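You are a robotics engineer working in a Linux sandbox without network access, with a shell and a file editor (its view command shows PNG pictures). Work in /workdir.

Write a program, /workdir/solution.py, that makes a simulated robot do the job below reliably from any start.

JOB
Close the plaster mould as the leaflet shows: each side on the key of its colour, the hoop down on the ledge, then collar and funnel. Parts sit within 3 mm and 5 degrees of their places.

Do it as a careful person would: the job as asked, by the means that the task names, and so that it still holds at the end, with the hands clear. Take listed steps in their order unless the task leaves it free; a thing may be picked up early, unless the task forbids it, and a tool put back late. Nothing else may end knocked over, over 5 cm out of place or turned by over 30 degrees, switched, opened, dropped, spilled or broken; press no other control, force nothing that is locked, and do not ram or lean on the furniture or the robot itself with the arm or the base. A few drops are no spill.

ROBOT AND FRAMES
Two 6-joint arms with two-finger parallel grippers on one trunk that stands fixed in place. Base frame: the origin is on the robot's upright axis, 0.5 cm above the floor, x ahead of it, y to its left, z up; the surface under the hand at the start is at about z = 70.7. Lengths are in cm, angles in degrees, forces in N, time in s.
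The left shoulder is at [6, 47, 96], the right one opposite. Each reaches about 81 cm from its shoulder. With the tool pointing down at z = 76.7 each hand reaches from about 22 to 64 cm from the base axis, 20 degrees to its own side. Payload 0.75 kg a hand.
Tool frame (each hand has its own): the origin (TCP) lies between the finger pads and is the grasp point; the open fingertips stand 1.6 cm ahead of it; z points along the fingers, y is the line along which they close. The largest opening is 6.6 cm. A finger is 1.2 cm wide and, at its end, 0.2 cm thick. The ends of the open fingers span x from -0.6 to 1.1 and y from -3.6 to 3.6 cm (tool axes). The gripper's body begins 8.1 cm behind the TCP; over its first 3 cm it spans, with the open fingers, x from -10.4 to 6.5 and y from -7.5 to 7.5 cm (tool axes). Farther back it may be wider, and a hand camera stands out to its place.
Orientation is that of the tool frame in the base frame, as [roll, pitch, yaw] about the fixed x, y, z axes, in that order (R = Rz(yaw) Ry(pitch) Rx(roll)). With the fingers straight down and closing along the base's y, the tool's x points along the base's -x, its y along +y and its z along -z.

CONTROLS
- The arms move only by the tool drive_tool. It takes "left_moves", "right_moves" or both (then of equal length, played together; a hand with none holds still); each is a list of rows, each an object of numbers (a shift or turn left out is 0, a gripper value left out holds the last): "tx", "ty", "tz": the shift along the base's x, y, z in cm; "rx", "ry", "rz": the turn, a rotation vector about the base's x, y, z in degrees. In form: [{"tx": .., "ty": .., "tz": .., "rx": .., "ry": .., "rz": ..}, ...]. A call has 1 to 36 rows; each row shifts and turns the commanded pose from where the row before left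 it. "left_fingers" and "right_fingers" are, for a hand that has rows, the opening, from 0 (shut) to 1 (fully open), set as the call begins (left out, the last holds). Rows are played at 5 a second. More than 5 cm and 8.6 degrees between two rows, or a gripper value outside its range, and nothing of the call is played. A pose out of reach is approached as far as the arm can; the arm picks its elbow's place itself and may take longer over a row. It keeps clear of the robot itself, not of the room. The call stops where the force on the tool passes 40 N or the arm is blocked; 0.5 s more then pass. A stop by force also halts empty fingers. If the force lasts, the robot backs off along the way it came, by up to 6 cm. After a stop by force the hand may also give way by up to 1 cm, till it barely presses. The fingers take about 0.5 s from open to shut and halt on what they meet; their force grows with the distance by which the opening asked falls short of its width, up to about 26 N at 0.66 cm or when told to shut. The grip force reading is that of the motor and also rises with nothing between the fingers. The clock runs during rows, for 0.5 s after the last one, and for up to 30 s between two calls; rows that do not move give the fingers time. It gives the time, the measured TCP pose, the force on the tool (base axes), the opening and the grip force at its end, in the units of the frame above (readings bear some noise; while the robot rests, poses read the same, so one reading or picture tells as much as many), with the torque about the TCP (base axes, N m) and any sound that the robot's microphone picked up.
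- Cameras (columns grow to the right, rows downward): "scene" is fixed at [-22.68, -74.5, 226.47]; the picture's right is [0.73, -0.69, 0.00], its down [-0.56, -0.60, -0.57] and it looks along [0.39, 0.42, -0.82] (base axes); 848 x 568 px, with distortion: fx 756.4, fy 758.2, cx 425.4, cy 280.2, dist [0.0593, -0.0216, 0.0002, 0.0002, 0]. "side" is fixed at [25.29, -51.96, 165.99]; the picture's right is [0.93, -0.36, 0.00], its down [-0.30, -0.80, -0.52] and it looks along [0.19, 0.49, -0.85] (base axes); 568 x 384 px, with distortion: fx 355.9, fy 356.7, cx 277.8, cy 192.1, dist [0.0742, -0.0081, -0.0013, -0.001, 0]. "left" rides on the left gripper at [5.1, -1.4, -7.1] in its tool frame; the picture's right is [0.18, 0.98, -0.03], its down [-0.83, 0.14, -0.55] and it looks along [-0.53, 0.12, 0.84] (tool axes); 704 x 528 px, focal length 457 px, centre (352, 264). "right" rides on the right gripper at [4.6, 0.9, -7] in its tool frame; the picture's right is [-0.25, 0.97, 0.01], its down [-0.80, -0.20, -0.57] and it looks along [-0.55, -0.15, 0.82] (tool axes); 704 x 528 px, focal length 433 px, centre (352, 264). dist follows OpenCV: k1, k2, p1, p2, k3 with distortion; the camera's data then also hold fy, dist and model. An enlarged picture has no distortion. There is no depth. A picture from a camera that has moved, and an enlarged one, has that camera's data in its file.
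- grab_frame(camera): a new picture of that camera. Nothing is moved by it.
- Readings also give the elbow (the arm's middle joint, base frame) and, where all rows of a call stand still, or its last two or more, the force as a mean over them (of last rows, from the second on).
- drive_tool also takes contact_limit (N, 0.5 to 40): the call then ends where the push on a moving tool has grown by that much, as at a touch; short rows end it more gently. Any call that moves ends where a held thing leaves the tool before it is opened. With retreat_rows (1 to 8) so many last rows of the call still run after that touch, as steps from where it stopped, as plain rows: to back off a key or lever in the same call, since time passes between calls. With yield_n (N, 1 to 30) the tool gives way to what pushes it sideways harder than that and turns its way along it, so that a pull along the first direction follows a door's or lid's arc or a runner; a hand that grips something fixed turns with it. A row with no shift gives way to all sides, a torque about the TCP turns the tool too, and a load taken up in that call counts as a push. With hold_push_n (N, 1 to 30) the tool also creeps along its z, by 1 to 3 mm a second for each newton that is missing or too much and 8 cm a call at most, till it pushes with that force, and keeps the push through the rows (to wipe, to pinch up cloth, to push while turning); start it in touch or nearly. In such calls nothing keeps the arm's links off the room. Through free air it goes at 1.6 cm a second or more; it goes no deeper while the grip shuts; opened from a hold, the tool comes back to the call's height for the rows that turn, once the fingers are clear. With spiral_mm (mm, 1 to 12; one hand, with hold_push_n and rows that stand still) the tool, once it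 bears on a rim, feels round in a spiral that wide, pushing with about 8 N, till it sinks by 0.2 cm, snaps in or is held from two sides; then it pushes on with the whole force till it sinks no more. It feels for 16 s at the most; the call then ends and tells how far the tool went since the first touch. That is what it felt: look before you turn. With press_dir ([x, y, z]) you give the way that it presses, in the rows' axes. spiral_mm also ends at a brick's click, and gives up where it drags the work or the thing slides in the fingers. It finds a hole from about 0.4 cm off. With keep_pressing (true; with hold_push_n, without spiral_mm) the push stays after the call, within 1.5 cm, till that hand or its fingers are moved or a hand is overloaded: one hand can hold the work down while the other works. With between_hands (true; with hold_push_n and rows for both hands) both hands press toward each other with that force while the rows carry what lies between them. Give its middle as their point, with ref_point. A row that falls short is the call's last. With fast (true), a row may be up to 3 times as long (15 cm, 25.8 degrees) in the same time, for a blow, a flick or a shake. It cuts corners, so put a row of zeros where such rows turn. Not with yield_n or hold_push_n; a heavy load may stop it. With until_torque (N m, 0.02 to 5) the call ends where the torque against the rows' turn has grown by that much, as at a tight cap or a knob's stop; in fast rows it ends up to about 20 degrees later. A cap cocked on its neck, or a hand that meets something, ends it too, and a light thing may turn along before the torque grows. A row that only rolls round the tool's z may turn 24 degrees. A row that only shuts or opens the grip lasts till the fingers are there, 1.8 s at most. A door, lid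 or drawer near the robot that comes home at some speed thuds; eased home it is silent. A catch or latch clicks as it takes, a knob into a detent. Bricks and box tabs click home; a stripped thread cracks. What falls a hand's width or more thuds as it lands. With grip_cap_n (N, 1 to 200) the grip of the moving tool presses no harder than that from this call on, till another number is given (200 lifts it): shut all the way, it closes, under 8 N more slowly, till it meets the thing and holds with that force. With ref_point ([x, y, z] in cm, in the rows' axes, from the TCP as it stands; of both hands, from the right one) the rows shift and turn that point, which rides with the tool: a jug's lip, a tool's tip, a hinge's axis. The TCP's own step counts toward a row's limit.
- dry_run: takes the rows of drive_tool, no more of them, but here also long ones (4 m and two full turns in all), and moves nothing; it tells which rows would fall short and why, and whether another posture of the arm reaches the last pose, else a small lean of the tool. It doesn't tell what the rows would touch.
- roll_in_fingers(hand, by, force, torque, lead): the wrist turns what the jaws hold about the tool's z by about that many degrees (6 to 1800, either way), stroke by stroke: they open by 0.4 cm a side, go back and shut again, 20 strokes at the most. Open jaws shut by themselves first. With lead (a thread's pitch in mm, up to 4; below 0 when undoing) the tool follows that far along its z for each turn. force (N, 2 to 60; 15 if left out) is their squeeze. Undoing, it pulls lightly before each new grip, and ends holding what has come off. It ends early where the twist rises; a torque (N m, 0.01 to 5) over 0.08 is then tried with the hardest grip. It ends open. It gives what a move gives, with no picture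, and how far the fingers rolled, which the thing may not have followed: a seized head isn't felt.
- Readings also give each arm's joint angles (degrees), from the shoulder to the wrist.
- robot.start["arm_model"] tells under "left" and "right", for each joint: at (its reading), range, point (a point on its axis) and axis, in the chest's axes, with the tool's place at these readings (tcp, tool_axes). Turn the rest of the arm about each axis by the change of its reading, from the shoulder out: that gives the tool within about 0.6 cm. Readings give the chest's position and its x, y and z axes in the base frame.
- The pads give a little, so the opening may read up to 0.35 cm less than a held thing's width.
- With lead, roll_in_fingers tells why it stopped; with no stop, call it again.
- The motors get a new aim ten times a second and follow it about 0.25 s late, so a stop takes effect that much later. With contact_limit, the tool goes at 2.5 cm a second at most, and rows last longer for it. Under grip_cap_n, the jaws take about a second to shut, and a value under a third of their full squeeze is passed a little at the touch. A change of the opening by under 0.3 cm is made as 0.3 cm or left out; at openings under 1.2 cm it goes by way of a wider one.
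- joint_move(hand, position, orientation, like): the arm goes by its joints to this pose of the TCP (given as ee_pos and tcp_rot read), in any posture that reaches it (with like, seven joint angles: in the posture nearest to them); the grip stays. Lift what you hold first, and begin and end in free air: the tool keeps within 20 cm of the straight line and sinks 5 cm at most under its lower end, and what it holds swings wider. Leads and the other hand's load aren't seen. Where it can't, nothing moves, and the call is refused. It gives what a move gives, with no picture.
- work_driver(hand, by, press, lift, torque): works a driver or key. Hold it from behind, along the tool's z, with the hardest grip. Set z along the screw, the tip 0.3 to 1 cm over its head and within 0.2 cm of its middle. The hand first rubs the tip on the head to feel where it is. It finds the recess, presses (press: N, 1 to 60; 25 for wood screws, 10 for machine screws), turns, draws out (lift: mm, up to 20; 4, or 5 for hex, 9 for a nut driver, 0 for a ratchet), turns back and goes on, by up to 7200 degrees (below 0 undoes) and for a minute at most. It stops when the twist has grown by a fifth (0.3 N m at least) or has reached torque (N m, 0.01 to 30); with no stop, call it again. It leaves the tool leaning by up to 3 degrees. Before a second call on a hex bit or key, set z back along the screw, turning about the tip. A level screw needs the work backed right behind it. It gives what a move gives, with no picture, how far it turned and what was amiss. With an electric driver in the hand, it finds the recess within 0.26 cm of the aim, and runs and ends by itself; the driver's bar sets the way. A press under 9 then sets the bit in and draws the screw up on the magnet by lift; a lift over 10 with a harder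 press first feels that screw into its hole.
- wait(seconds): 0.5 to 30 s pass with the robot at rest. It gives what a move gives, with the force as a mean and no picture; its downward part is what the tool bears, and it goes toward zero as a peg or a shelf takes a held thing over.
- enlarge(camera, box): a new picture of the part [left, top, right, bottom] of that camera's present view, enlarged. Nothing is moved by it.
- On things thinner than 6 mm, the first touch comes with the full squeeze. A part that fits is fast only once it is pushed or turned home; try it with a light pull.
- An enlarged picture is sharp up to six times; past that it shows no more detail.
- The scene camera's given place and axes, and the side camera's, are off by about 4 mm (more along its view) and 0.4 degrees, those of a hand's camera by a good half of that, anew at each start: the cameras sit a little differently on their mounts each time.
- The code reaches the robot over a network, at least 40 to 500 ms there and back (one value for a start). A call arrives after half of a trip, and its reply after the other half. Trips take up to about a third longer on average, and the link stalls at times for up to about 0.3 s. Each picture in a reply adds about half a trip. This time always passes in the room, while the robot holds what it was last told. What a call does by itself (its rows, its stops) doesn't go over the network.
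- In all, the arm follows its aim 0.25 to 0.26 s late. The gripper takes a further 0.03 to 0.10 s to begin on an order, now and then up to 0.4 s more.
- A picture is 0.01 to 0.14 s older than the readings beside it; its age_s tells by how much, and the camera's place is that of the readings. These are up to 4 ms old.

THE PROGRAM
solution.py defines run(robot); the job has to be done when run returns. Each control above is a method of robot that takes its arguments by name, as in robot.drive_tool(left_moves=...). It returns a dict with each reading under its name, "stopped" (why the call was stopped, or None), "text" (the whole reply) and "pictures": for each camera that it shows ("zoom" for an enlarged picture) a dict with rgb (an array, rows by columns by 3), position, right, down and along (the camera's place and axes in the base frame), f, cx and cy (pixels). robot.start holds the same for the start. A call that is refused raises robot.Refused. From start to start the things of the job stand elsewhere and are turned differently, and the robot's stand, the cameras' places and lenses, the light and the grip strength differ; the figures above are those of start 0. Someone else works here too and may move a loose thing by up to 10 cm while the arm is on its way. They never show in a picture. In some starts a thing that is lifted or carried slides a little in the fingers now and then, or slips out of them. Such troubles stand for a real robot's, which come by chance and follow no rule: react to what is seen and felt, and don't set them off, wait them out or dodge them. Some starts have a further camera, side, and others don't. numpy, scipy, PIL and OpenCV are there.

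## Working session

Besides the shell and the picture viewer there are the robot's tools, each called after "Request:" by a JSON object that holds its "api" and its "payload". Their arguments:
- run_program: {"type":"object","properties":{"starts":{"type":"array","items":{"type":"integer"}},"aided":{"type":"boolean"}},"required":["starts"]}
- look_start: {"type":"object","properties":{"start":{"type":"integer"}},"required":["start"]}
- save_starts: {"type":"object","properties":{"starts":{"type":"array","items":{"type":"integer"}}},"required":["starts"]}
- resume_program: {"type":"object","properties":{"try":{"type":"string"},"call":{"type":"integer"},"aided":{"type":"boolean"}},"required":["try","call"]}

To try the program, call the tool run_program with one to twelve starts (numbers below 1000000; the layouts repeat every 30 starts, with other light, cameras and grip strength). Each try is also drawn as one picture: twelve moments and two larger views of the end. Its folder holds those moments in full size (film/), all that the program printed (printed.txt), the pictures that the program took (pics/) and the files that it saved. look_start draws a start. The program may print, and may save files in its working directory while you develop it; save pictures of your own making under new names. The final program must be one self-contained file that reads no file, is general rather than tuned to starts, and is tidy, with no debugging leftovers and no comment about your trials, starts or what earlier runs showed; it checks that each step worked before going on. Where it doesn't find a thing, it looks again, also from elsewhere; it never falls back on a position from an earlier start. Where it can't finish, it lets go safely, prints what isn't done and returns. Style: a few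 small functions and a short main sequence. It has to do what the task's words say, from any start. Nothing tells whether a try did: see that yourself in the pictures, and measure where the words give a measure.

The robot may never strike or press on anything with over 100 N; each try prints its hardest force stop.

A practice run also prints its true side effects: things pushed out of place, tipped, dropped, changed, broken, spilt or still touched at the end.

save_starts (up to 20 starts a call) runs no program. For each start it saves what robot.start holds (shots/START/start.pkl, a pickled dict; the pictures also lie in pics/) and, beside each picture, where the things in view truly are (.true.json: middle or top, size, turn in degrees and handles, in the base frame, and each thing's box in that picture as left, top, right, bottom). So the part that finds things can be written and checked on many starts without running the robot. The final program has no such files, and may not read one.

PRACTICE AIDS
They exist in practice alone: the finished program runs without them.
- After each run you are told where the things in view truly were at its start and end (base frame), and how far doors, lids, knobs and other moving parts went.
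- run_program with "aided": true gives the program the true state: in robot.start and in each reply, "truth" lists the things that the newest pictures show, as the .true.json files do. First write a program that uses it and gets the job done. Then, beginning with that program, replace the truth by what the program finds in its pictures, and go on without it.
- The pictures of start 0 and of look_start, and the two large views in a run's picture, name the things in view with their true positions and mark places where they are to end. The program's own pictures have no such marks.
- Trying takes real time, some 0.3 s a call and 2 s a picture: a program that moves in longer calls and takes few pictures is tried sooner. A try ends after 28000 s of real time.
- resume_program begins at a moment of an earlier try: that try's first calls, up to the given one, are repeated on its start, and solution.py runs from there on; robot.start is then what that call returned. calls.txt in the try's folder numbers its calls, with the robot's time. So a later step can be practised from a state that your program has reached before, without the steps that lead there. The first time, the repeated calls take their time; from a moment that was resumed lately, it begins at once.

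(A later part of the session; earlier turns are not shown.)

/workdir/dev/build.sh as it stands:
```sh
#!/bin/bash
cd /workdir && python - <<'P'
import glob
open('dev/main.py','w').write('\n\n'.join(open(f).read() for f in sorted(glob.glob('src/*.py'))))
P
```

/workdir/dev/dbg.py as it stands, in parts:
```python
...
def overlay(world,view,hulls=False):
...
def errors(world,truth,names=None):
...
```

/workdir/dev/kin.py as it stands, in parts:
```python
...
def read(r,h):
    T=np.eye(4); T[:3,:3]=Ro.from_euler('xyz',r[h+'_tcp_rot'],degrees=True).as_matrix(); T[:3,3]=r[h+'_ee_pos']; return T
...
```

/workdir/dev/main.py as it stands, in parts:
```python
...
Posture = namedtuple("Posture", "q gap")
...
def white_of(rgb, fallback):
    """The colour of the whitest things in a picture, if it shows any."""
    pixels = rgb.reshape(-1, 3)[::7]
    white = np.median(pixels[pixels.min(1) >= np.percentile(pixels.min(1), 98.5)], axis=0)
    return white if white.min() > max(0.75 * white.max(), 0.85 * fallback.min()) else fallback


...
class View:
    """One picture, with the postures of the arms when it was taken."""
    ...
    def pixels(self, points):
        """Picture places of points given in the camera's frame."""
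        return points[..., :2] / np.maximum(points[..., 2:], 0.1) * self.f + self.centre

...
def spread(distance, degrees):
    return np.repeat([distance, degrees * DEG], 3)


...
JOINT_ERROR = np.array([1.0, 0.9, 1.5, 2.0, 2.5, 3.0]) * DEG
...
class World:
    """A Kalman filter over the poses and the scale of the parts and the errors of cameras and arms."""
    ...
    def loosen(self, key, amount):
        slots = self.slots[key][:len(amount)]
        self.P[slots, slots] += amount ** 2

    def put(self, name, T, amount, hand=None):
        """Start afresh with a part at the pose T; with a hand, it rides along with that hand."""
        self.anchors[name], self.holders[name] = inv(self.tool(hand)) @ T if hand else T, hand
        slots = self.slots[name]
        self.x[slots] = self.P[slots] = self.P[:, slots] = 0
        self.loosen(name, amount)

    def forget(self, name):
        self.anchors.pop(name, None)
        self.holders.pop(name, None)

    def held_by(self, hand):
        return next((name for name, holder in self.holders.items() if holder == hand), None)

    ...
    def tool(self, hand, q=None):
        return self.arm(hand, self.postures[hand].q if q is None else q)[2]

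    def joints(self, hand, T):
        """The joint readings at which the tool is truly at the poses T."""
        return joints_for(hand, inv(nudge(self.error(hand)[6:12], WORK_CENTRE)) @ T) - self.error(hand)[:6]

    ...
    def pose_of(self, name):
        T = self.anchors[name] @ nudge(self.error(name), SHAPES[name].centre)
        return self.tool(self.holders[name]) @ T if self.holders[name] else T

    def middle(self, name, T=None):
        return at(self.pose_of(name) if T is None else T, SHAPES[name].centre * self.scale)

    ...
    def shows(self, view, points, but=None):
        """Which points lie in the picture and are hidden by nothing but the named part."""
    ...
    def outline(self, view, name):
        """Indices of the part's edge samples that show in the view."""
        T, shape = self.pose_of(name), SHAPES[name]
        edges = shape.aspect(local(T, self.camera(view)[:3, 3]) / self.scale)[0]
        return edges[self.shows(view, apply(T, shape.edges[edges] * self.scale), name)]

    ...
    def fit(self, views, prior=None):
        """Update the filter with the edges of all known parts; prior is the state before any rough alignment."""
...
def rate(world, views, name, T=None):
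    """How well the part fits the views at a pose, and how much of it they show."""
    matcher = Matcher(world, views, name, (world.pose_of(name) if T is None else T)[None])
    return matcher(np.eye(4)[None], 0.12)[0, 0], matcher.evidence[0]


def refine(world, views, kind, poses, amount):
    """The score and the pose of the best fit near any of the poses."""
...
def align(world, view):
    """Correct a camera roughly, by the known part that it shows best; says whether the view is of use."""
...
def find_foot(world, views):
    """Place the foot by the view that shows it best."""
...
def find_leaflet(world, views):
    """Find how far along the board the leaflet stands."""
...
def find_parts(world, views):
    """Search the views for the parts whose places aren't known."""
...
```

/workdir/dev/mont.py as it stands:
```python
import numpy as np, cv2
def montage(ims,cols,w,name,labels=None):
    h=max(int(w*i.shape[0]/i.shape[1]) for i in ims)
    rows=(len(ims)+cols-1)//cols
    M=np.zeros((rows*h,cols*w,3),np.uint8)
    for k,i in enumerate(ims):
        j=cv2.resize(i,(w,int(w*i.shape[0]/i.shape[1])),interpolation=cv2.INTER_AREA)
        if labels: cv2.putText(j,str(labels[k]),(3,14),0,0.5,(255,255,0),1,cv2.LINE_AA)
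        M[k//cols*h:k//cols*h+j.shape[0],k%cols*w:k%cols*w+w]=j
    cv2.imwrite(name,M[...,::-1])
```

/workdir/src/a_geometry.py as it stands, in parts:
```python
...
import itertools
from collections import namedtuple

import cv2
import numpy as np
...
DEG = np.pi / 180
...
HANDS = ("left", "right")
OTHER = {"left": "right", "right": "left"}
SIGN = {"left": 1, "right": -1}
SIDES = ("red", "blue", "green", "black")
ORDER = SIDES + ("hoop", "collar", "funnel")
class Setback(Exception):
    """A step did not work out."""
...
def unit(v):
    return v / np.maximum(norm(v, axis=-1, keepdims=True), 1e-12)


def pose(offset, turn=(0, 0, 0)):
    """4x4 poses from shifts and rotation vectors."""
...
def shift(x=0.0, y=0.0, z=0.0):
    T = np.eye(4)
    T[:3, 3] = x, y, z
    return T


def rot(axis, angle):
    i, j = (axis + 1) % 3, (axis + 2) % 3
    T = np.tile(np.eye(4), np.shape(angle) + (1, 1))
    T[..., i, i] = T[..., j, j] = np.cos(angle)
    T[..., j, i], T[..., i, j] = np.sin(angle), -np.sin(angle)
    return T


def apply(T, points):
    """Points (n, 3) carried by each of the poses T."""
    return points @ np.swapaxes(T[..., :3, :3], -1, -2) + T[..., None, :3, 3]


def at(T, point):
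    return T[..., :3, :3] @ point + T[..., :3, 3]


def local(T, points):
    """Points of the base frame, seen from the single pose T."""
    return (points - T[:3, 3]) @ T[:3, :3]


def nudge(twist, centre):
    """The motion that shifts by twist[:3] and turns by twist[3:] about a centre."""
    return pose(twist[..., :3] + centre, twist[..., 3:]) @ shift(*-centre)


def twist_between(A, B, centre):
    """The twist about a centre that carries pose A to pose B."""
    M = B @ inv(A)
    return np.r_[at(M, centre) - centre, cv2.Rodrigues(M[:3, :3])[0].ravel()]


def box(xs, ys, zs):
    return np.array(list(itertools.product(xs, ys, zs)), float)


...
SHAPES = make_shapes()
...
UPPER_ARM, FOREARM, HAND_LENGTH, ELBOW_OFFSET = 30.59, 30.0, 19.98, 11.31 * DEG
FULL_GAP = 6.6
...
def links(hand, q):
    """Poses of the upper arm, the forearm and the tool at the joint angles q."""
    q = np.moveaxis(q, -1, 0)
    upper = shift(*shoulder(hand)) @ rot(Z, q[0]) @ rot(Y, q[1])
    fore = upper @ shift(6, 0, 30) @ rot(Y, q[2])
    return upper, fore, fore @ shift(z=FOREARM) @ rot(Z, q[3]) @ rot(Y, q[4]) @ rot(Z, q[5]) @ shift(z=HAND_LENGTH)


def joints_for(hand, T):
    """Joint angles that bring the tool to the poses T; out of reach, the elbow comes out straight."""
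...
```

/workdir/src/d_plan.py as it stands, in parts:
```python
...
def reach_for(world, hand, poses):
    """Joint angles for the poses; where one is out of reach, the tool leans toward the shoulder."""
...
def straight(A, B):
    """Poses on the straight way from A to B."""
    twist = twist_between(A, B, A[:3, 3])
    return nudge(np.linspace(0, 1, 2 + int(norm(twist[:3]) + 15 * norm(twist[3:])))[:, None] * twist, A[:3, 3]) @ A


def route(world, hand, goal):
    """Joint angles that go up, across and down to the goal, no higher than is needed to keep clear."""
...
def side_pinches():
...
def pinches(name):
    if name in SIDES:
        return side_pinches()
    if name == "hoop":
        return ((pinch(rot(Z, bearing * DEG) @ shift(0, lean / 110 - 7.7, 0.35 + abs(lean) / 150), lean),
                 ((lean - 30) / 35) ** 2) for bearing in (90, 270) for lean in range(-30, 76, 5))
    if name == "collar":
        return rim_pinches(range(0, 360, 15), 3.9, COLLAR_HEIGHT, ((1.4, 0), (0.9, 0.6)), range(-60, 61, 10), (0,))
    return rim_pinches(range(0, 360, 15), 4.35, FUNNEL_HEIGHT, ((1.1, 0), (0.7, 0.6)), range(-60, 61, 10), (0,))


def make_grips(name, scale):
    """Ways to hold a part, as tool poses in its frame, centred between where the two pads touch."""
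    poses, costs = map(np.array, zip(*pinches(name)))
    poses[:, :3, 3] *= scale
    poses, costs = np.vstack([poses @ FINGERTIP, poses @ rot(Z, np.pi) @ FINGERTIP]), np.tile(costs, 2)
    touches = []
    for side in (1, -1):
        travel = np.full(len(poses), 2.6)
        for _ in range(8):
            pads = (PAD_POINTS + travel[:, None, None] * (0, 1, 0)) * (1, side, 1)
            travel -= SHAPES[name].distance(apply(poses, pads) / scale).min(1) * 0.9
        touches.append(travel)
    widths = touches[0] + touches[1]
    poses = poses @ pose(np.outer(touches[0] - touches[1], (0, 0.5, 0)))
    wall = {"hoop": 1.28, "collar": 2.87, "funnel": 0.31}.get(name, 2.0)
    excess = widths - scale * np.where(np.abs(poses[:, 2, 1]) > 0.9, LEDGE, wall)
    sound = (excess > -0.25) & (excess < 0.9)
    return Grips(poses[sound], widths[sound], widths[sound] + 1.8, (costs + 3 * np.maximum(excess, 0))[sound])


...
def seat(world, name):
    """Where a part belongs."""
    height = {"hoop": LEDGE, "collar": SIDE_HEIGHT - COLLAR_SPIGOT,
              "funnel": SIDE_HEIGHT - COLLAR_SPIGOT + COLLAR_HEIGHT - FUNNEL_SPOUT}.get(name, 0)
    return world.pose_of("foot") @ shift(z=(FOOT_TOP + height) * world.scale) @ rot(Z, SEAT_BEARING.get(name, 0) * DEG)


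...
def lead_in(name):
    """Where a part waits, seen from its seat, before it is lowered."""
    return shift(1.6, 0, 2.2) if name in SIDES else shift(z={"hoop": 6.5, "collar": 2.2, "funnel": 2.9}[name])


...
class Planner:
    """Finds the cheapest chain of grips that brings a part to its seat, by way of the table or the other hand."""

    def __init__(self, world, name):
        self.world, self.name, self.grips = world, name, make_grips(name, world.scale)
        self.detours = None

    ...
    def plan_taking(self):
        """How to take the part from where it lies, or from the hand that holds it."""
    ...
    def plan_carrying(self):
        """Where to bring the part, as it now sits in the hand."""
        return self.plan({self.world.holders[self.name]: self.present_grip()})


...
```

```bash
cd /workdir && cat > src/e_rig.py <<'EOF'
# ---------------------------------------------------------------- moving and looking

class Lag:
    """Learns how far an arm's joints stay behind their aim: a sag, and friction against the way they move."""

    def __init__(self):
        self.x = np.array([[0, -1.0, -0.4, 0, -0.2, 0], [0.3, 0.7, 0.5, 0.2, 0.2, 0.35]]).T * DEG
        self.P = np.tile(np.diag([0.3, 0.15]) ** 2, (6, 1, 1))

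    def aims(self, path, reading, aim):
        """Aims that make the joints follow the path, and which way each joint is dragged at its end."""
        sag, friction = self.x.T
        drag, aims = np.clip((aim - reading - sag) / friction, -1, 1), []
        for before, q in zip([reading, *path], path):
            drag = np.clip(drag + (q - before) / (0.04 * DEG), -1, 1)
            aims.append(q + sag + friction * drag)
        return np.array(aims), drag

    def learn(self, miss, drag, travel):
        self.P += np.diag([0.03 + min(travel, 0.3), 0.02 + 0.1 * min(travel, 0.3)]) ** 2
        for j in np.flatnonzero(np.abs(drag) > 0.9):
            row = np.array([1, drag[j]])
            gain = self.P[j] @ row / (row @ self.P[j] @ row + 0.04 ** 2)
            self.x[j] += gain * np.clip(miss[j], -1.5 * DEG, 1.5 * DEG)
            self.P[j] -= np.outer(gain, row @ self.P[j])
        self.x[:, 1] = self.x[:, 1].clip(0.05 * DEG, 1.6 * DEG)


def rows_along(poses, step):
    """Rows for drive_tool that follow the poses in steps of at most that length, easing in and out."""
    twists = np.array([twist_between(A, B, A[:3, 3]) for A, B in zip(poses, poses[1:])])
    lengths = np.maximum(norm(twists[:, :3], axis=1) / step, norm(twists[:, 3:], axis=1) / (8 * DEG)) + 1e-6
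    total, count = lengths.sum(), int(lengths.sum()) + 2
    pace = np.minimum(1, 0.5 * np.minimum(np.arange(1, count + 1), np.arange(count, 0, -1)))
    stations = np.interp(np.cumsum(pace)[:-1] / pace.sum() * total, np.r_[0, np.cumsum(lengths)], np.arange(len(poses)))
    stops = [poses[0], *(nudge(twists[int(s)] * (s % 1), poses[int(s), :3, 3]) @ poses[int(s)] for s in stations), poses[-1]]
    return [dict(zip(("tx", "ty", "tz", "rx", "ry", "rz"), (twist_between(A, B, A[:3, 3]) / spread(1, 1)).tolist()))
            for A, B in zip(stops, stops[1:])]


class Rig:
    """The robot, together with what is known of the world."""

    def __init__(self, robot):
        self.robot, self.world = robot, World()
        self.note(robot.start)
        self.aim, self.lag = dict.fromkeys(HANDS), {hand: Lag() for hand in HANDS}
        pictures = robot.start["pictures"]
        self.white = {camera: white_of(picture["rgb"], np.full(3, 190.0)) for camera, picture in pictures.items()}
        self.lenses = {camera: View(camera, picture, self.world.postures, self.white[camera])
                       for camera, picture in pictures.items()}

    def note(self, reply):
        """Take in the readings; an arm's errors drift as it moves."""
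        postures = {}
        for hand in HANDS:
            turn = Rotation.from_euler("xyz", reply[hand + "_tcp_rot"], degrees=True).as_rotvec()
            q = joints_for(hand, pose(reply[hand + "_ee_pos"], turn))
            postures[hand] = Posture(q, reply[hand + "_finger_gap"])
            travel = norm(q - self.world.postures.get(hand, postures[hand]).q)
            self.world.loosen(hand, np.r_[0.08 * JOINT_ERROR, spread(0.03, 0)] * np.sqrt(min(travel, 1)))
        self.world.postures = postures

    def swing(self, hand, T):
        """Go to a pose in free air by the joints, after which the arm's aim is known exactly."""
        angles = Rotation.from_matrix(T[:3, :3]).as_euler("xyz", degrees=True)
        self.note(self.robot.joint_move(hand=hand, position=T[:3, 3].tolist(), orientation=angles.tolist()))
        self.aim[hand] = joints_for(hand, T)

    def follow(self, hand, path, step=3.0, touching=False):
        """Make the joint readings follow a path."""
        reading, lag = self.world.postures[hand].q, self.lag[hand]
        aims, drag = lag.aims(path, reading, self.aim[hand])
        rows = rows_along(links(hand, np.vstack([self.aim[hand], aims]))[2], step) + [{}]
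        for first in range(0, len(rows), 36):
            reply = self.robot.drive_tool(**{hand + "_moves": rows[first:first + 36]})
            self.note(reply)
            if reply["stopped"]:
                self.aim[hand] = self.world.postures[hand].q
                raise Setback(f"the {hand} arm was stopped: {reply['stopped']}")
        self.aim[hand] = aims[-1]
        if not touching:
            lag.learn(path[-1] - self.world.postures[hand].q, drag, norm(path[-1] - reading))

    def glide(self, hand, T, step=1.2, touching=False):
        """Move the tool straight to a pose."""
        self.follow(hand, reach_for(self.world, hand, straight(self.world.tool(hand), T)[1:]), step, touching)

    def settle(self, hand, T, within=0.15):
        """Move the tool straight to a pose and correct until the readings say that it is there."""
        for _ in range(3):
            self.glide(hand, T)
            miss = twist_between(self.world.tool(hand), T, T[:3, 3])
            if max(norm(miss[:3]), 10 * norm(miss[3:])) < within:
                break

    def travel(self, hand, T):
        """Bring the tool to a pose by a free way."""
        goal = reach_for(self.world, hand, T[None])[0]
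        self.follow(hand, route(self.world, hand, goal), 2.5 if self.world.held_by(hand) else 4)

    def fingers(self, hand, gap):
        opening = float(np.clip(gap / FULL_GAP, 0, 1))
        self.note(self.robot.drive_tool(**{hand + "_moves": [{}] * 3, hand + "_fingers": opening}))

    def frame(self, camera, points):
        """The box around some points in a camera's picture, and the share of them that shows."""
        lens = self.lenses[camera]
        lens.postures = self.world.postures
        seen = local(self.world.camera(lens), points)
        uv, border = lens.pixels(seen), 3 * lens.f / max(seen[:, 2].mean(), 1) + 6
        corners = np.r_[(uv.min(0) - border).clip(0, lens.size - 60), (uv.max(0) + border).clip(60, lens.size)]
        return corners.astype(int).tolist()

    def view(self, camera, points=None):
        """An undistorted picture of some points, or of all that the camera sees."""
        corners = [0, 0, *self.lenses[camera].size.tolist()] if points is None else self.frame(camera, points)
        picture = self.robot.enlarge(camera=camera, box=corners)["pictures"]["zoom"]
        self.white[camera] = white_of(picture["rgb"], self.white[camera])
        return View(camera, picture, self.world.postures, self.white[camera])

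    def views_of(self, names, hand=None):
        """Pictures of some parts from the cameras that show them best, and from the hand at work."""
        world, worth = self.world, {}
        for camera, lens in self.lenses.items():
            lens.postures = world.postures
            counts = [len(world.outline(lens, name)) for name in names]
            if camera != hand and counts[0] > 30:
                sharpness = lens.f / norm(world.camera(lens)[:3, 3] - world.middle(names[0]))
                worth[camera] = (counts[0] + np.mean(counts)) * np.sqrt(sharpness)
        points = np.vstack([apply(world.pose_of(name), SHAPES[name].skin * world.scale) for name in names])
        chosen = sorted(worth, key=worth.get, reverse=True)[:2 if hand else 3]
        return [self.view(camera, points) for camera in chosen] + ([self.view(hand)] if hand else [])


def usable(world, views):
    """The views whose cameras are known well enough, after correcting them by the known parts."""
    good = []
    for view in sorted(views, key=lambda v: -rate(world, [v], "foot")[1]):
        prior = world.x.copy()
        if align(world, view):
            good.append(view)
            if (world.x != prior).any():
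                world.fit([view], prior)
    return good


def look(rig, name, hand, doubt, beside=()):
    """Measure a part that may be off by that much, together with those beside it."""
    world = rig.world
    views = usable(world, rig.views_of([name, *beside], hand))
    score, T = refine(world, views, name, world.pose_of(name)[None], doubt)
    if score > rate(world, views, name)[0] + 0.04:
        world.put(name, T, spread(0.2, 3), world.holders[name])
    world.loosen(name, spread(0.05, 0.7))
    world.fit(views)
    for other in (name, *beside):
        score, evidence = rate(world, views, other)
        if evidence > 0.3 and score * (1 + 0.06 * len(views) / evidence) < 0.42:
            world.forget(other)
            raise Setback(f"the {other} part isn't where it was expected")


# ---------------------------------------------------------------- surveying

def gaze(point, wrist, camera_side, ahead):
    """A tool pose with the wrist at a place and a point in view of the hand's camera."""
    z = unit(np.subtract(point, wrist))
    y = unit(np.cross(z, camera_side))
    T = shift(*wrist)
    T[:3, :3] = np.c_[np.cross(y, z), y, z]
    return T @ rot(Y, ahead * DEG) @ shift(z=HAND_LENGTH)


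def lookout(world, hand, index):
    """Poses high over the table from which a hand's camera sees its half."""
    (x, y, z), s = world.board[:3, 3], SIGN[hand]
    forward, outward, camera_side = ((-4, 12, (0, s, 0)), (-5, 24, (-0.3, s, 0)), (-12, 14, (-1, 0.6 * s, 0)),
                                     (8, 28, (-1, s, 0)), (-6, 38, (-1, 0, 0)))[index]
    return gaze((x + forward, y + outward * s, z), (x - 14, y / 2 + 32 * s, 130), camera_side, 22)


def home(world, hand):
    """Where a hand waits and watches the mould."""
    x, y, z = world.board[:3, 3]
    return gaze((x, y, z + 6), (x - 25, y / 2 + 34 * SIGN[hand], 118), (0, 0, -1), 15)


def go_home(rig, hand):
    T = home(rig.world, hand)
    if norm(rig.world.postures[hand].q - rig.world.joints(hand, T)) > 0.15:
        rig.travel(hand, T)
    if rig.world.postures[hand].gap < FULL_GAP - 0.5:
        rig.fingers(hand, FULL_GAP)


def survey(rig):
    """Look over the table, from one place after another, until every part is found."""
    world, kept = rig.world, []
    for index in range(5):
        for hand in HANDS:
            rig.swing(hand, lookout(world, hand, index))
        area = apply(world.board, box((-52, 52), (-24, 24), (0, 8)))
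        views = [rig.view(camera, None if camera in HANDS else area) for camera in rig.lenses]
        if "foot" not in world.anchors:
            find_foot(world, views)
        if "foot" in world.anchors:
            kept = kept[-5:] + usable(world, views)
            if index > 0:
                if world.leaflet is None:
                    world.board = world.pose_of("foot")
                    find_leaflet(world, kept)
                find_parts(world, kept)
                world.fit(kept)
                if all(name in world.anchors for name in ORDER):
                    return
    raise Setback("not every part was found")
EOF
cat > src/f_job.py <<'EOF'
# ---------------------------------------------------------------- handling the parts

def mould(world, name):
    """The foot and the parts that go on it before this one."""
    return ("foot",) + ORDER[:ORDER.index(name)]


def nearest_seat(world, name):
    """The part's seat, turned as near to how the part now stands as its symmetry allows."""
    home_pose = seat(world, name)
    M = inv(home_pose) @ world.pose_of(name)
    turn = np.arctan2(M[1, 0] - M[0, 1], M[0, 0] + M[1, 1])
    return home_pose @ rot(Z, 0 if name in SIDES else np.pi * round(turn / np.pi) if name == "hoop" else turn)


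def offset_from(world, name, T):
    """How the part is shifted and turned from a pose, in that pose's axes."""
    return twist_between(np.eye(4), inv(T) @ world.pose_of(name), SHAPES[name].centre * world.scale)


def seated(world, name):
    offset = offset_from(world, name, nearest_seat(world, name))
    return norm(offset[:3]) < 0.24 and norm(offset[3:]) < 3.5 * DEG


def tool_for(world, name, T):
    """The tool pose that brings a held part to the pose T."""
    return T @ inv(world.pose_of(name)) @ world.tool(world.holders[name])


def take(rig, name, plan):
    """Take the part by the planned grip, from the table or from the other hand."""
    world, hand, grip, giver = rig.world, plan.hand, plan.grip, rig.world.holders[name]
    if not giver:
        go_home(rig, OTHER[hand])
    rig.travel(hand, shift(z=0 if giver else 1.5) @ world.pose_of(name) @ grip.pose @ shift(z=-5))
    rig.fingers(hand, grip.opening + 0.4)
    look(rig, name, hand, spread(0.4, 4))
    rig.settle(hand, world.pose_of(name) @ grip.pose @ shift(z=-3), 0.3)
    rig.settle(hand, world.pose_of(name) @ grip.pose, 0.2)
    rig.fingers(hand, 0)
    if not grip.width - 1.3 < world.postures[hand].gap < grip.width + 0.8:
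        raise Setback(f"the fingers didn't close on the {name} part")
    world.put(name, world.pose_of(name), spread(0.3, 4), hand)
    if giver:
        let_go(rig, giver)
        go_home(rig, giver)
    else:
        rig.glide(hand, shift(z=3) @ world.tool(hand))
    look(rig, name, hand, spread(0.4, 6))


def let_go(rig, hand):
    """Open the fingers a little and draw them back."""
    rig.fingers(hand, rig.world.postures[hand].gap + 1.6)
    T = rig.world.tool(hand)
    rig.glide(hand, T @ shift(z=-4.5))


def steer(rig, name, offset, within):
    """Bring a held part by sight to an offset from its seat."""
    world, hand = rig.world, rig.world.holders[name]
    for _ in range(4):
        rig.settle(hand, tool_for(world, name, nearest_seat(world, name) @ offset), 0.12)
        look(rig, name, hand, spread(0.2, 3), mould(world, name))
        miss = offset_from(world, name, nearest_seat(world, name) @ offset)
        if max(norm(miss[:2]), 0.5 * abs(miss[2]), 6 * norm(miss[3:])) < within:
            return


def bring_to_seat(rig, name, target):
    """Carry the held part over its seat, lower it by sight, and let go."""
    world, hand = rig.world, rig.world.holders[name]
    rig.travel(hand, tool_for(world, name, target @ lead_in(name)))
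    look(rig, name, hand, spread(0.3, 4), mould(world, name))
    mouth = {"hoop": 5.3, "collar": 1.1, "funnel": 1.8}.get(name, 1.25) * world.scale
    steer(rig, name, shift(0.1 if name in SIDES else 0, 0, mouth), 0.13)
    rig.glide(hand, tool_for(world, name, nearest_seat(world, name) @ shift(z=-0.1)), 0.5, touching=True)
    look(rig, name, hand, spread(0.2, 3), mould(world, name))
    world.put(name, world.pose_of(name), spread(0.2, 3))
    let_go(rig, hand)
    for other in mould(world, name):
        world.loosen(other, spread(0.05, 0.3))
    look(rig, name, hand, spread(0.3, 4), mould(world, name))


def set_down(rig, name, target):
    """Stand the held part on the table."""
    world, hand = rig.world, rig.world.holders[name]
    rig.travel(hand, tool_for(world, name, shift(z=2.5) @ target))
    look(rig, name, hand, spread(0.3, 4))
    rig.settle(hand, tool_for(world, name, shift(z=1) @ target), 0.3)
    rig.glide(hand, tool_for(world, name, shift(z=-0.2) @ target), 0.5, touching=True)
    world.put(name, world.pose_of(name), spread(0.2, 3))
    let_go(rig, hand)


def hold_out(rig, name, target):
    """Hold the part where the other hand can take it."""
    hand = rig.world.holders[name]
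    rig.travel(hand, tool_for(rig.world, name, target))
    look(rig, name, hand, spread(0.3, 4))


def fit_part(rig, name):
    """Bring one part to its seat, by as many grips as that takes."""
    world = rig.world
    planner = Planner(world, name)
    for _ in range(4):
        take(rig, name, planner.plan_taking())
        plan = planner.plan_carrying()
        {"seat": bring_to_seat, "table": set_down, "air": hold_out}[plan.kind](rig, name, plan.target)
        if plan.kind == "seat":
            return


def run(robot):
    rig = Rig(robot)
    survey(rig)
    for name in ORDER:
        fit_part(rig, name)
    for hand in HANDS:
        go_home(rig, hand)
EOF
python - <<'EOF'
p='/workdir/src/d_plan.py'; s=open(p).read()
s=s.replace("def make_grips(name, scale):","@lru_cache\ndef make_grips(name, scale):").replace("make_grips(name, world.scale)",'make_grips("side" if name in SIDES else name, round(world.scale, 2))').replace("""    if name in SIDES:
        return side_pinches()""","""    if name == "side":
        return side_pinches()""")
open(p,'w').write(s)
p='/workdir/src/a_geometry.py'; s=open(p).read()
s=s.replace("from collections import namedtuple\n","from collections import namedtuple\nfrom functools import lru_cache\n")
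open(p,'w').write(s)
EOF
cat > dev/wrap.py <<'EOF'
import sys,time,pickle,traceback,os
from dbg import *
from mont import montage
class Spy:
    def __init__(s,robot):
        s.r=robot; s.start=robot.start; s.Refused=robot.Refused; s.truth={}; s.t=0; s.n=0; s.pics=0; s.eat(robot.start); s.last=robot.start
    def eat(s,r):
        s.truth.update({t['name']:t for t in r.get('truth') or [] if 'size' in t}); s.t=r.get('time',s.t)
        if 'left_ee_pos' in r: s.last=r
    def __getattr__(s,k):
        def f(**a):
            s.n+=1; r=getattr(s.r,k)(**a); s.eat(r); s.pics+=k=='enlarge'
            if r.get('stopped'): log('STOPPED',k,r['stopped'],r['text'][:300].replace('\n',' '))
            for l in r['text'].split('\n'):
                if any(w in l.lower() for w in('sound','heard','thud','short','slip')): log('TEXT',l[:200])
            return r
        return f
spy=None; F=None; T0=0; last_views=[]; count=0
def log(*a):
    print(f'[{spy.n} {spy.t:.0f}s]',*a,file=F,flush=True)
def hook(owner,name,before=None,after=None,always=False):
    f=getattr(owner,name); f=getattr(f,'orig',f)
    def g(*a,**k):
        if before: before(*a,**k)
        try: r=f(*a,**k)
        except Setback as e:
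            if always: after(None,*a,**k)
            if not getattr(e,'told',0): e.told=1; log('SETBACK',name,e)
            raise
        if after: after(r,*a,**k)
        return r
    g.orig=f; setattr(owner,name,g)
def fmt(o): return '(%.2f %.2f %.2f|%.1f %.1f %.1f)'%tuple(o/spread(1,1))
def snap(w,views,tag):
    if not views: return
    os.makedirs('dbg',exist_ok=True)
    montage([overlay(w,v) for v in views],len(views) if len(views)<5 else 4,600,f'dbg/{spy.n:03d}_{tag}.jpg',[f'{spy.n} {tag} {v.camera}' for v in views])
def keep(r,w,views): last_views[:]=r
state={}
def pre_look(rig,name,*a,**k):
    w=rig.world; state['T']=w.pose_of(name); state['w']=pickle.dumps(w)
def post_look(r,rig,name,*a,**k):
    w=rig.world; snap(w,last_views,name)
    pickle.dump((state['w'],name,a,k,[(v.camera,cv2.imencode('.jpg',v.picture['rgb'],[1,97])[1],{a:b for a,b in v.picture.items() if a!='rgb'},v.postures,v.white) for v in last_views],spy.truth),open(f'dbg/{spy.n:03d}.pkl','wb'))
    if name not in w.anchors or 'foot' not in w.anchors: return
    o=offset_from(w,name,nearest_seat(w,name))
    log(' look',name,''.join(v.camera[:2] for v in last_views),'%.2f/%.1f'%rate(w,last_views,name),'chg',fmt(offset_from(w,name,state['T'])),*(('seat',fmt(o)) if norm(o[:2])<4 else ()),errors(w,spy.truth,[name]) if spy.truth else '')
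def desc(g):
    G=g.pose; t=at(G,np.array([.36,0,1.6])); return 'L%.0f C%.0f b%.0f z%.1f w%.2f cam%s'%(np.degrees(np.arccos(np.clip(-G[2,2],-1,1))),np.degrees(np.arcsin(min(1,abs(G[2,1])))),np.degrees(np.arctan2(t[1],t[0])),t[2],g.width,'+' if G[2,0]>0 else '-')
def run(robot):
    global spy,F
    spy=Spy(robot); F=open('log.txt','w'); t0=time.time(); c0=time.process_time()
    hook(M,'usable',after=keep); hook(M,'look',pre_look,post_look,True)
    hook(View,'__init__',after=lambda r,s,c,p,po,wh:s.__dict__.update(picture=p,white=wh))
    hook(Rig,'__init__',after=lambda r,s,*a:state.update(rig=s))
    hook(M,'survey',after=lambda r,rig,*a:(log('survey',errors(rig.world,spy.truth) if spy.truth else sorted(rig.world.anchors)),snap(rig.world,last_views,'survey')),always=True)
    hook(Planner,'plan',before=lambda s,st:pickle.dump((s.world,s.name),open(f'dbg/{spy.n:03d}_plan.pkl','wb')),after=lambda p,s,st:log('PLAN',s.name,p.hand,p.kind,'%.1f'%p.cost,desc(p.grip)))
    hook(Rig,'fingers',after=lambda r,s,h,g:g==0 and log(' grip',s.world.postures[h].gap,spy.last[h+'_gripper_force']))
    hook(Rig,'travel',before=lambda s,h,T:pickle.dump((s.world,h,T),open('dbg/travel.pkl','wb')))
    V=open('moves.txt','w')
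    hook(Rig,'follow',after=lambda r,s,h,path,*a,**k:print(spy.n,h[0],(path[-1]/DEG).round(0),'miss',(path[-1]-s.world.postures[h].q)/DEG,(links(h,path[-1])[2]-links(h,s.world.postures[h].q)[2])[:3,3],a,k,spy.last[h+'_ft_force'],file=V,flush=True))
    try: M.run(spy)
    except Exception: s=traceback.format_exc(); log(s); print(s[-400:])
    w=state['rig'].world
    if 'foot' in w.anchors: log('END',*[n+fmt(offset_from(w,n,nearest_seat(w,n))) for n in ORDER if n in w.anchors])
    F.close(); t=open('log.txt').read()
    print(f'calls {spy.n} pics {spy.pics} real {time.time()-t0:.0f} cpu {time.process_time()-c0:.0f} setbacks',t.count('SETBACK'))
EOF
cat > solution.py <<'EOF'
import sys,os
os.environ['OMP_NUM_THREADS']=os.environ['OPENBLAS_NUM_THREADS']='1'
sys.path.insert(0,'/workdir/dev')
from wrap import run
EOF
dev/build.sh; python -c "
import sys; sys.path.insert(0,'dev'); import wrap"
```

```text
(no output)
```

Request:
{"api": "run_program", "payload": {"starts": [13], "aided": true}}

```text
start 13: the program ran to its end; ended at 92 s after 59 calls; force stops 0; side effects: none; picture: runs/011_start13/film.png
truly, at the start (base frame, cm): red-striped mould side middle [36.3, -17.7, 76.8], turned -153.0 degrees; blue-striped mould side middle [47.1, 6.4, 76.8], turned 80.0 degrees; green-striped mould side middle [34.5, -1.6, 76.8], turned -150.0 degrees; black-striped mould side middle [47.5, -19.2, 76.8], turned -151.0 degrees; mould hoop middle [50.5, 26.5, 73.6], turned 4.0 degrees; mould collar middle [49.1, -29.6, 74.0], turned 127.0 degrees; slip funnel middle [34.8, -30.2, 75.5], turned -121.0 degrees; mould foot middle [45.8, -4.2, 74.4], turned -95.0 degrees; grey project board middle [45.8, -4.2, 72.3], turned -95.0 degrees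; leaflet middle [70.1, -4.7, 85.0], turned -96.0 degrees
truly, at the end (base frame, cm): red-striped mould side middle [48.4, -7.3, 79.2], turned -50.0 degrees; blue-striped mould side middle [37.9, 3.9, 74.5], turned -146.0 degrees; green-striped mould side middle [34.4, -1.6, 76.8], turned -147.0 degrees; black-striped mould side middle [47.5, -19.2, 76.8], turned -151.0 degrees; mould hoop middle [50.5, 26.5, 73.6], turned 4.0 degrees; mould collar middle [49.1, -29.6, 74.0], turned 127.0 degrees; slip funnel middle [34.8, -30.2, 75.5], turned -121.0 degrees; mould foot middle [45.8, -4.2, 74.4], turned -95.0 degrees; grey project board middle [45.8, -4.2, 72.3], turned -95.0 degrees; leaflet middle [70.1, -4.7, 85.0], turned -96.0 degrees
^^^^^^^^^^^^^^^^^^^^^^^^^^^^^^^^^^^^^^^^^^^^^^^^
  File "/workdir/dev/wrap.py", line 25, in g
    try: r=f(*a,**k)
           ~^^^^^^^^
  File "/workdir/dev/main.py", line 1140, in follow
    raise Setback(f"the {hand} arm was stopped: {reply['stopped']}")
main.Setback: the left arm was stopped: stopped in row 6 (left hand): the held thing left the tool; the commanded pose is now the measured one

calls 59 pics 32 real 112 cpu 32 setbacks 1
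```

```bash
cd /workdir/runs/011_start13 && head -40 log.txt | cut -c1-330; cat moves.txt; ls dbg/*.jpg | tr '\n' ' '; cat > /workdir/dev/see.py <<'EOF'
import sys,glob,cv2,numpy as np
d=sorted(glob.glob(f'/workdir/runs/*{sys.argv[1]}'))[-1]
ims=[cv2.imread(f) for n in sys.argv[2:] for f in glob.glob(f'{d}/dbg/{int(n):03d}_*.jpg')]
W=max(i.shape[1] for i in ims); M=np.vstack([np.pad(i,((0,0),(0,W-i.shape[1]),(0,0))) for i in ims])
k=min(1,1500/W); cv2.imwrite('/workdir/v/a.jpg',cv2.resize(M,None,fx=k,fy=k,interpolation=cv2.INTER_AREA))
EOF
```

```text
[12 10s] survey  red:0.07/0/0 blue:0.03/0/0 gree:0.07/0/0 blac:0.05/0/0 hoop:0.16/0/-0 coll:0.08/0/0 funn:0.14/2/0 foot:0.26/0/0
[12 10s] PLAN red right seat 0.4 L10 C0 b1 z5.8 w2.09 cam-
[18 40s]  look red lescri 0.84/2.3 chg (0.02 0.01 0.02|-0.0 -0.0 -0.0)  red:0.08/0/-0
[21 47s]  grip 2.0 26.8
[25 48s]  look red lescri 0.82/1.6 chg (0.05 0.10 -0.03|-0.2 -0.1 -5.6)  red:0.09/-0/0
[25 48s] PLAN red right seat 0.0 L10 C0 b1 z5.7 w2.20 cam-
[29 55s]  look red lescri 0.82/2.1 chg (0.15 -0.25 0.15|-0.4 0.1 -0.0) seat (1.59 -0.48 2.06|-1.2 0.1 0.6)  red:0.03/0/-0
[35 61s]  look red scleri 0.82/2.1 chg (-0.03 -0.00 -0.04|-0.1 -0.0 0.2) seat (0.16 -0.04 1.01|-0.2 -0.2 0.0)  red:0.06/0/-0
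[39 65s]  look red scleri 0.80/2.0 chg (0.04 -0.03 0.02|0.1 -0.1 -0.1) seat (0.01 0.05 0.11|0.3 -0.1 0.0)  red:0.07/0/-0
[44 70s]  look red scleri 0.83/2.4 chg (0.00 0.00 -0.01|-0.3 0.3 -0.2) seat (0.01 0.07 0.09|-0.0 0.1 -0.1)  red:0.08/0/-0
[44 70s] PLAN blue left seat 0.8 L20 C0 b15 z5.8 w2.10 cam-
[51 80s]  look blue risile 0.77/2.7 chg (-0.01 0.01 -0.00|0.1 0.0 -0.1)  blue:0.01/0/0
[54 86s]  grip 2.02 27.0
[58 88s]  look blue risile 0.87/2.4 chg (0.03 -0.06 0.04|-0.1 0.4 1.6)  blue:0.06/0/-0
[58 88s] PLAN blue left seat 0.2 L20 C0 b15 z5.8 w2.22 cam-
[59 92s] STOPPED drive_tool stopped in row 6 (left hand): the held thing left the tool; the commanded pose is now the measured one time: 91.8 left_ee_pos: [45.73, 7.16, 93.8] left_tcp_rot: [176.6, 19.3, -178.9] left_ft_force: [-3.1, 4.3, -1.4] left_torque: [-0.05, -0.05, 0.0] left_finger_gap: 0.0 left_gripper_force: 19.4 left_jo
[59 92s] SETBACK follow the left arm was stopped: stopped in row 6 (left hand): the held thing left the tool; the commanded pose is now the measured one
[59 92s] Traceback (most recent call last):
  File "/workdir/dev/wrap.py", line 62, in run
    try: M.run(spy)
         ~~~~~^^^^^
  File "/workdir/dev/main.py", line 1400, in run
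    fit_part(rig, name)
    ~~~~~~~~^^^^^^^^^^^
  File "/workdir/dev/main.py", line 1391, in fit_part
    {"seat": bring_to_seat, "table": set_down, "air": hold_out}[plan.kind](rig, name, plan.target)
    ~~~~~~~~~~~~~~~~~~~~~~~~~~~~~~~~~~~~~~~~~~~~~~~~~~~~~~~~~~~~~~~~~~~~~~^^^^^^^^^^^^^^^^^^^^^^^^
  File "/workdir/dev/main.py", line 1353, in bring_to_seat
    rig.travel(hand, tool_for(world, name, target @ lead_in(name)))
    ~~~~~~~~~~^^^^^^^^^^^^^^^^^^^^^^^^^^^^^^^^^^^^^^^^^^^^^^^^^^^^^
  File "/workdir/dev/wrap.py", line 25, in g
    try: r=f(*a,**k)
           ~^^^^^^^^
  File "/workdir/dev/main.py", line 1160, in travel
    self.follow(hand, route(self.world, hand, goal), 2.5 if self.world.held_by(hand) else 4)
    ~~~~~~~~~~~^^^^^^^^^^^^^^^^^^^^^^^^^^^^^^^^^^^^^^^^^^^^^^^^^^^^^^^^^^^^^^^^^^^^^^^^^^^^^
  File "/workdir/dev/wrap.py", line 25, in g
    try: r=f(*a,**k)
           ~^^^^^^^^
  File "/workdir/dev/main.py", line 1140, in follow
13 l [-46. -26. 131.  -8.  43.  20.] miss [-0.2   0.9  -0.27  0.31  0.02 -0.17] [ 0.1  -0.16 -0.33] (4,) {} [3.5, -1.8, 1.1]
14 r [ 49.  22.  98.  -7.  62. 114.] miss [ 0.07  0.01 -0.29 -0.34  0.36  0.17] [0.09 0.   0.14] (4,) {} [-3.6, -4.0, 0.6]
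19 r [ 48.  25. 100.  -7.  57. 115.] miss [-0.08  0.19 -0.62  0.3   0.48 -0.22] [0.11 0.15 0.12] (1.2, False) {} [0.5, -0.2, 2.4]
20 r [ 48.  28. 102.  -8.  52. 115.] miss [-0.01 -0.03 -0.03  0.08  0.13  0.14] [-0.02 -0.01  0.04] (1.2, False) {} [1.0, 1.2, 2.5]
22 r [ 48.  25. 101.  -7.  57. 114.] miss [ 0.1  -0.2   0.17 -0.08 -0.47 -0.17] [0.02 0.12 0.07] (1.2, False) {} [-1.4, -0.9, -4.7]
26 r [40. 45. 62.  4. 62. -8.] miss [-0.11 -0.3   0.08 -0.15 -0.55  0.45] [0.26 0.01 0.3 ] (2.5,) {} [0.1, 1.2, 1.0]
30 r [42. 46. 62.  4. 60. -7.] miss [-0.19 -0.19 -0.    0.04  0.19 -0.14] [ 0.11 -0.15  0.19] (1.2, False) {} [1.8, 1.4, 0.6]
31 r [42. 46. 62.  4. 60. -7.] miss [ 0.11 -0.17 -0.01  0.09 -0.43 -0.1 ] [0.05 0.22 0.22] (1.2, False) {} [1.9, 2.8, -3.5]
32 r [42. 46. 62.  4. 60. -7.] miss [ 0.03 -0.1  -0.16  0.16  0.16 -0.18] [-0.02  0.09  0.19] (1.2, False) {} [5.0, 3.7, -4.4]
36 r [42. 47. 63.  4. 58. -6.] miss [-0.07  0.15  0.06  0.1  -0.04  0.01] [-0.01 -0.07 -0.18] (0.5, True) {} [-2.8, -3.7, 2.1]
41 r [42. 41. 63.  4. 62. -6.] miss [ 0.05  0.34  0.13  0.06 -0.18 -0.01] [-0.08  0.01 -0.4 ] (1.2, False) {} [7.6, 7.5, -1.7]
45 r [ 35. -33. 135.  15.  47. -25.] miss [ 0.22  1.21  0.43 -0.06 -0.29  0.17] [-0.02  0.08 -0.85] (4,) {} [2.6, 3.2, 1.4]
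47 l [-53.  40.  70.  20.  62. -63.] miss [ 0.1   0.01 -0.34 -0.17  0.28  0.32] [ 0.08 -0.01  0.15] (4,) {} [-4.6, 7.5, 0.3]
52 l [-52.  43.  70.  21.  58. -63.] miss [ 0.11 -0.27  0.11 -0.17  0.41 -0.12] [-0.02  0.18  0.17] (1.2, False) {} [-0.2, -0.8, 1.7]
53 l [-51.  47.  69.  21.  56. -64.] miss [-0.   -0.05  0.1  -0.05 -0.15  0.32] [-0.01 -0.02 -0.  ] (1.2, False) {} [-4.9, 6.6, 2.3]
55 l [-51.  44.  68.  20.  59. -62.] miss [-0.04 -0.64 -0.    0.25 -0.41 -0.42] [ 0.19 -0.23  0.67] (1.2, False) {} [0.1, 0.4, -5.2]
dbg/012_survey.jpg dbg/018_red.jpg dbg/025_red.jpg dbg/029_red.jpg dbg/035_red.jpg dbg/039_red.jpg dbg/044_red.jpg dbg/051_blue.jpg dbg/058_blue.jpg 
```

```bash
cd /workdir && python dev/see.py 011_start13 25 35 44 58
```

```text
(no output)
```

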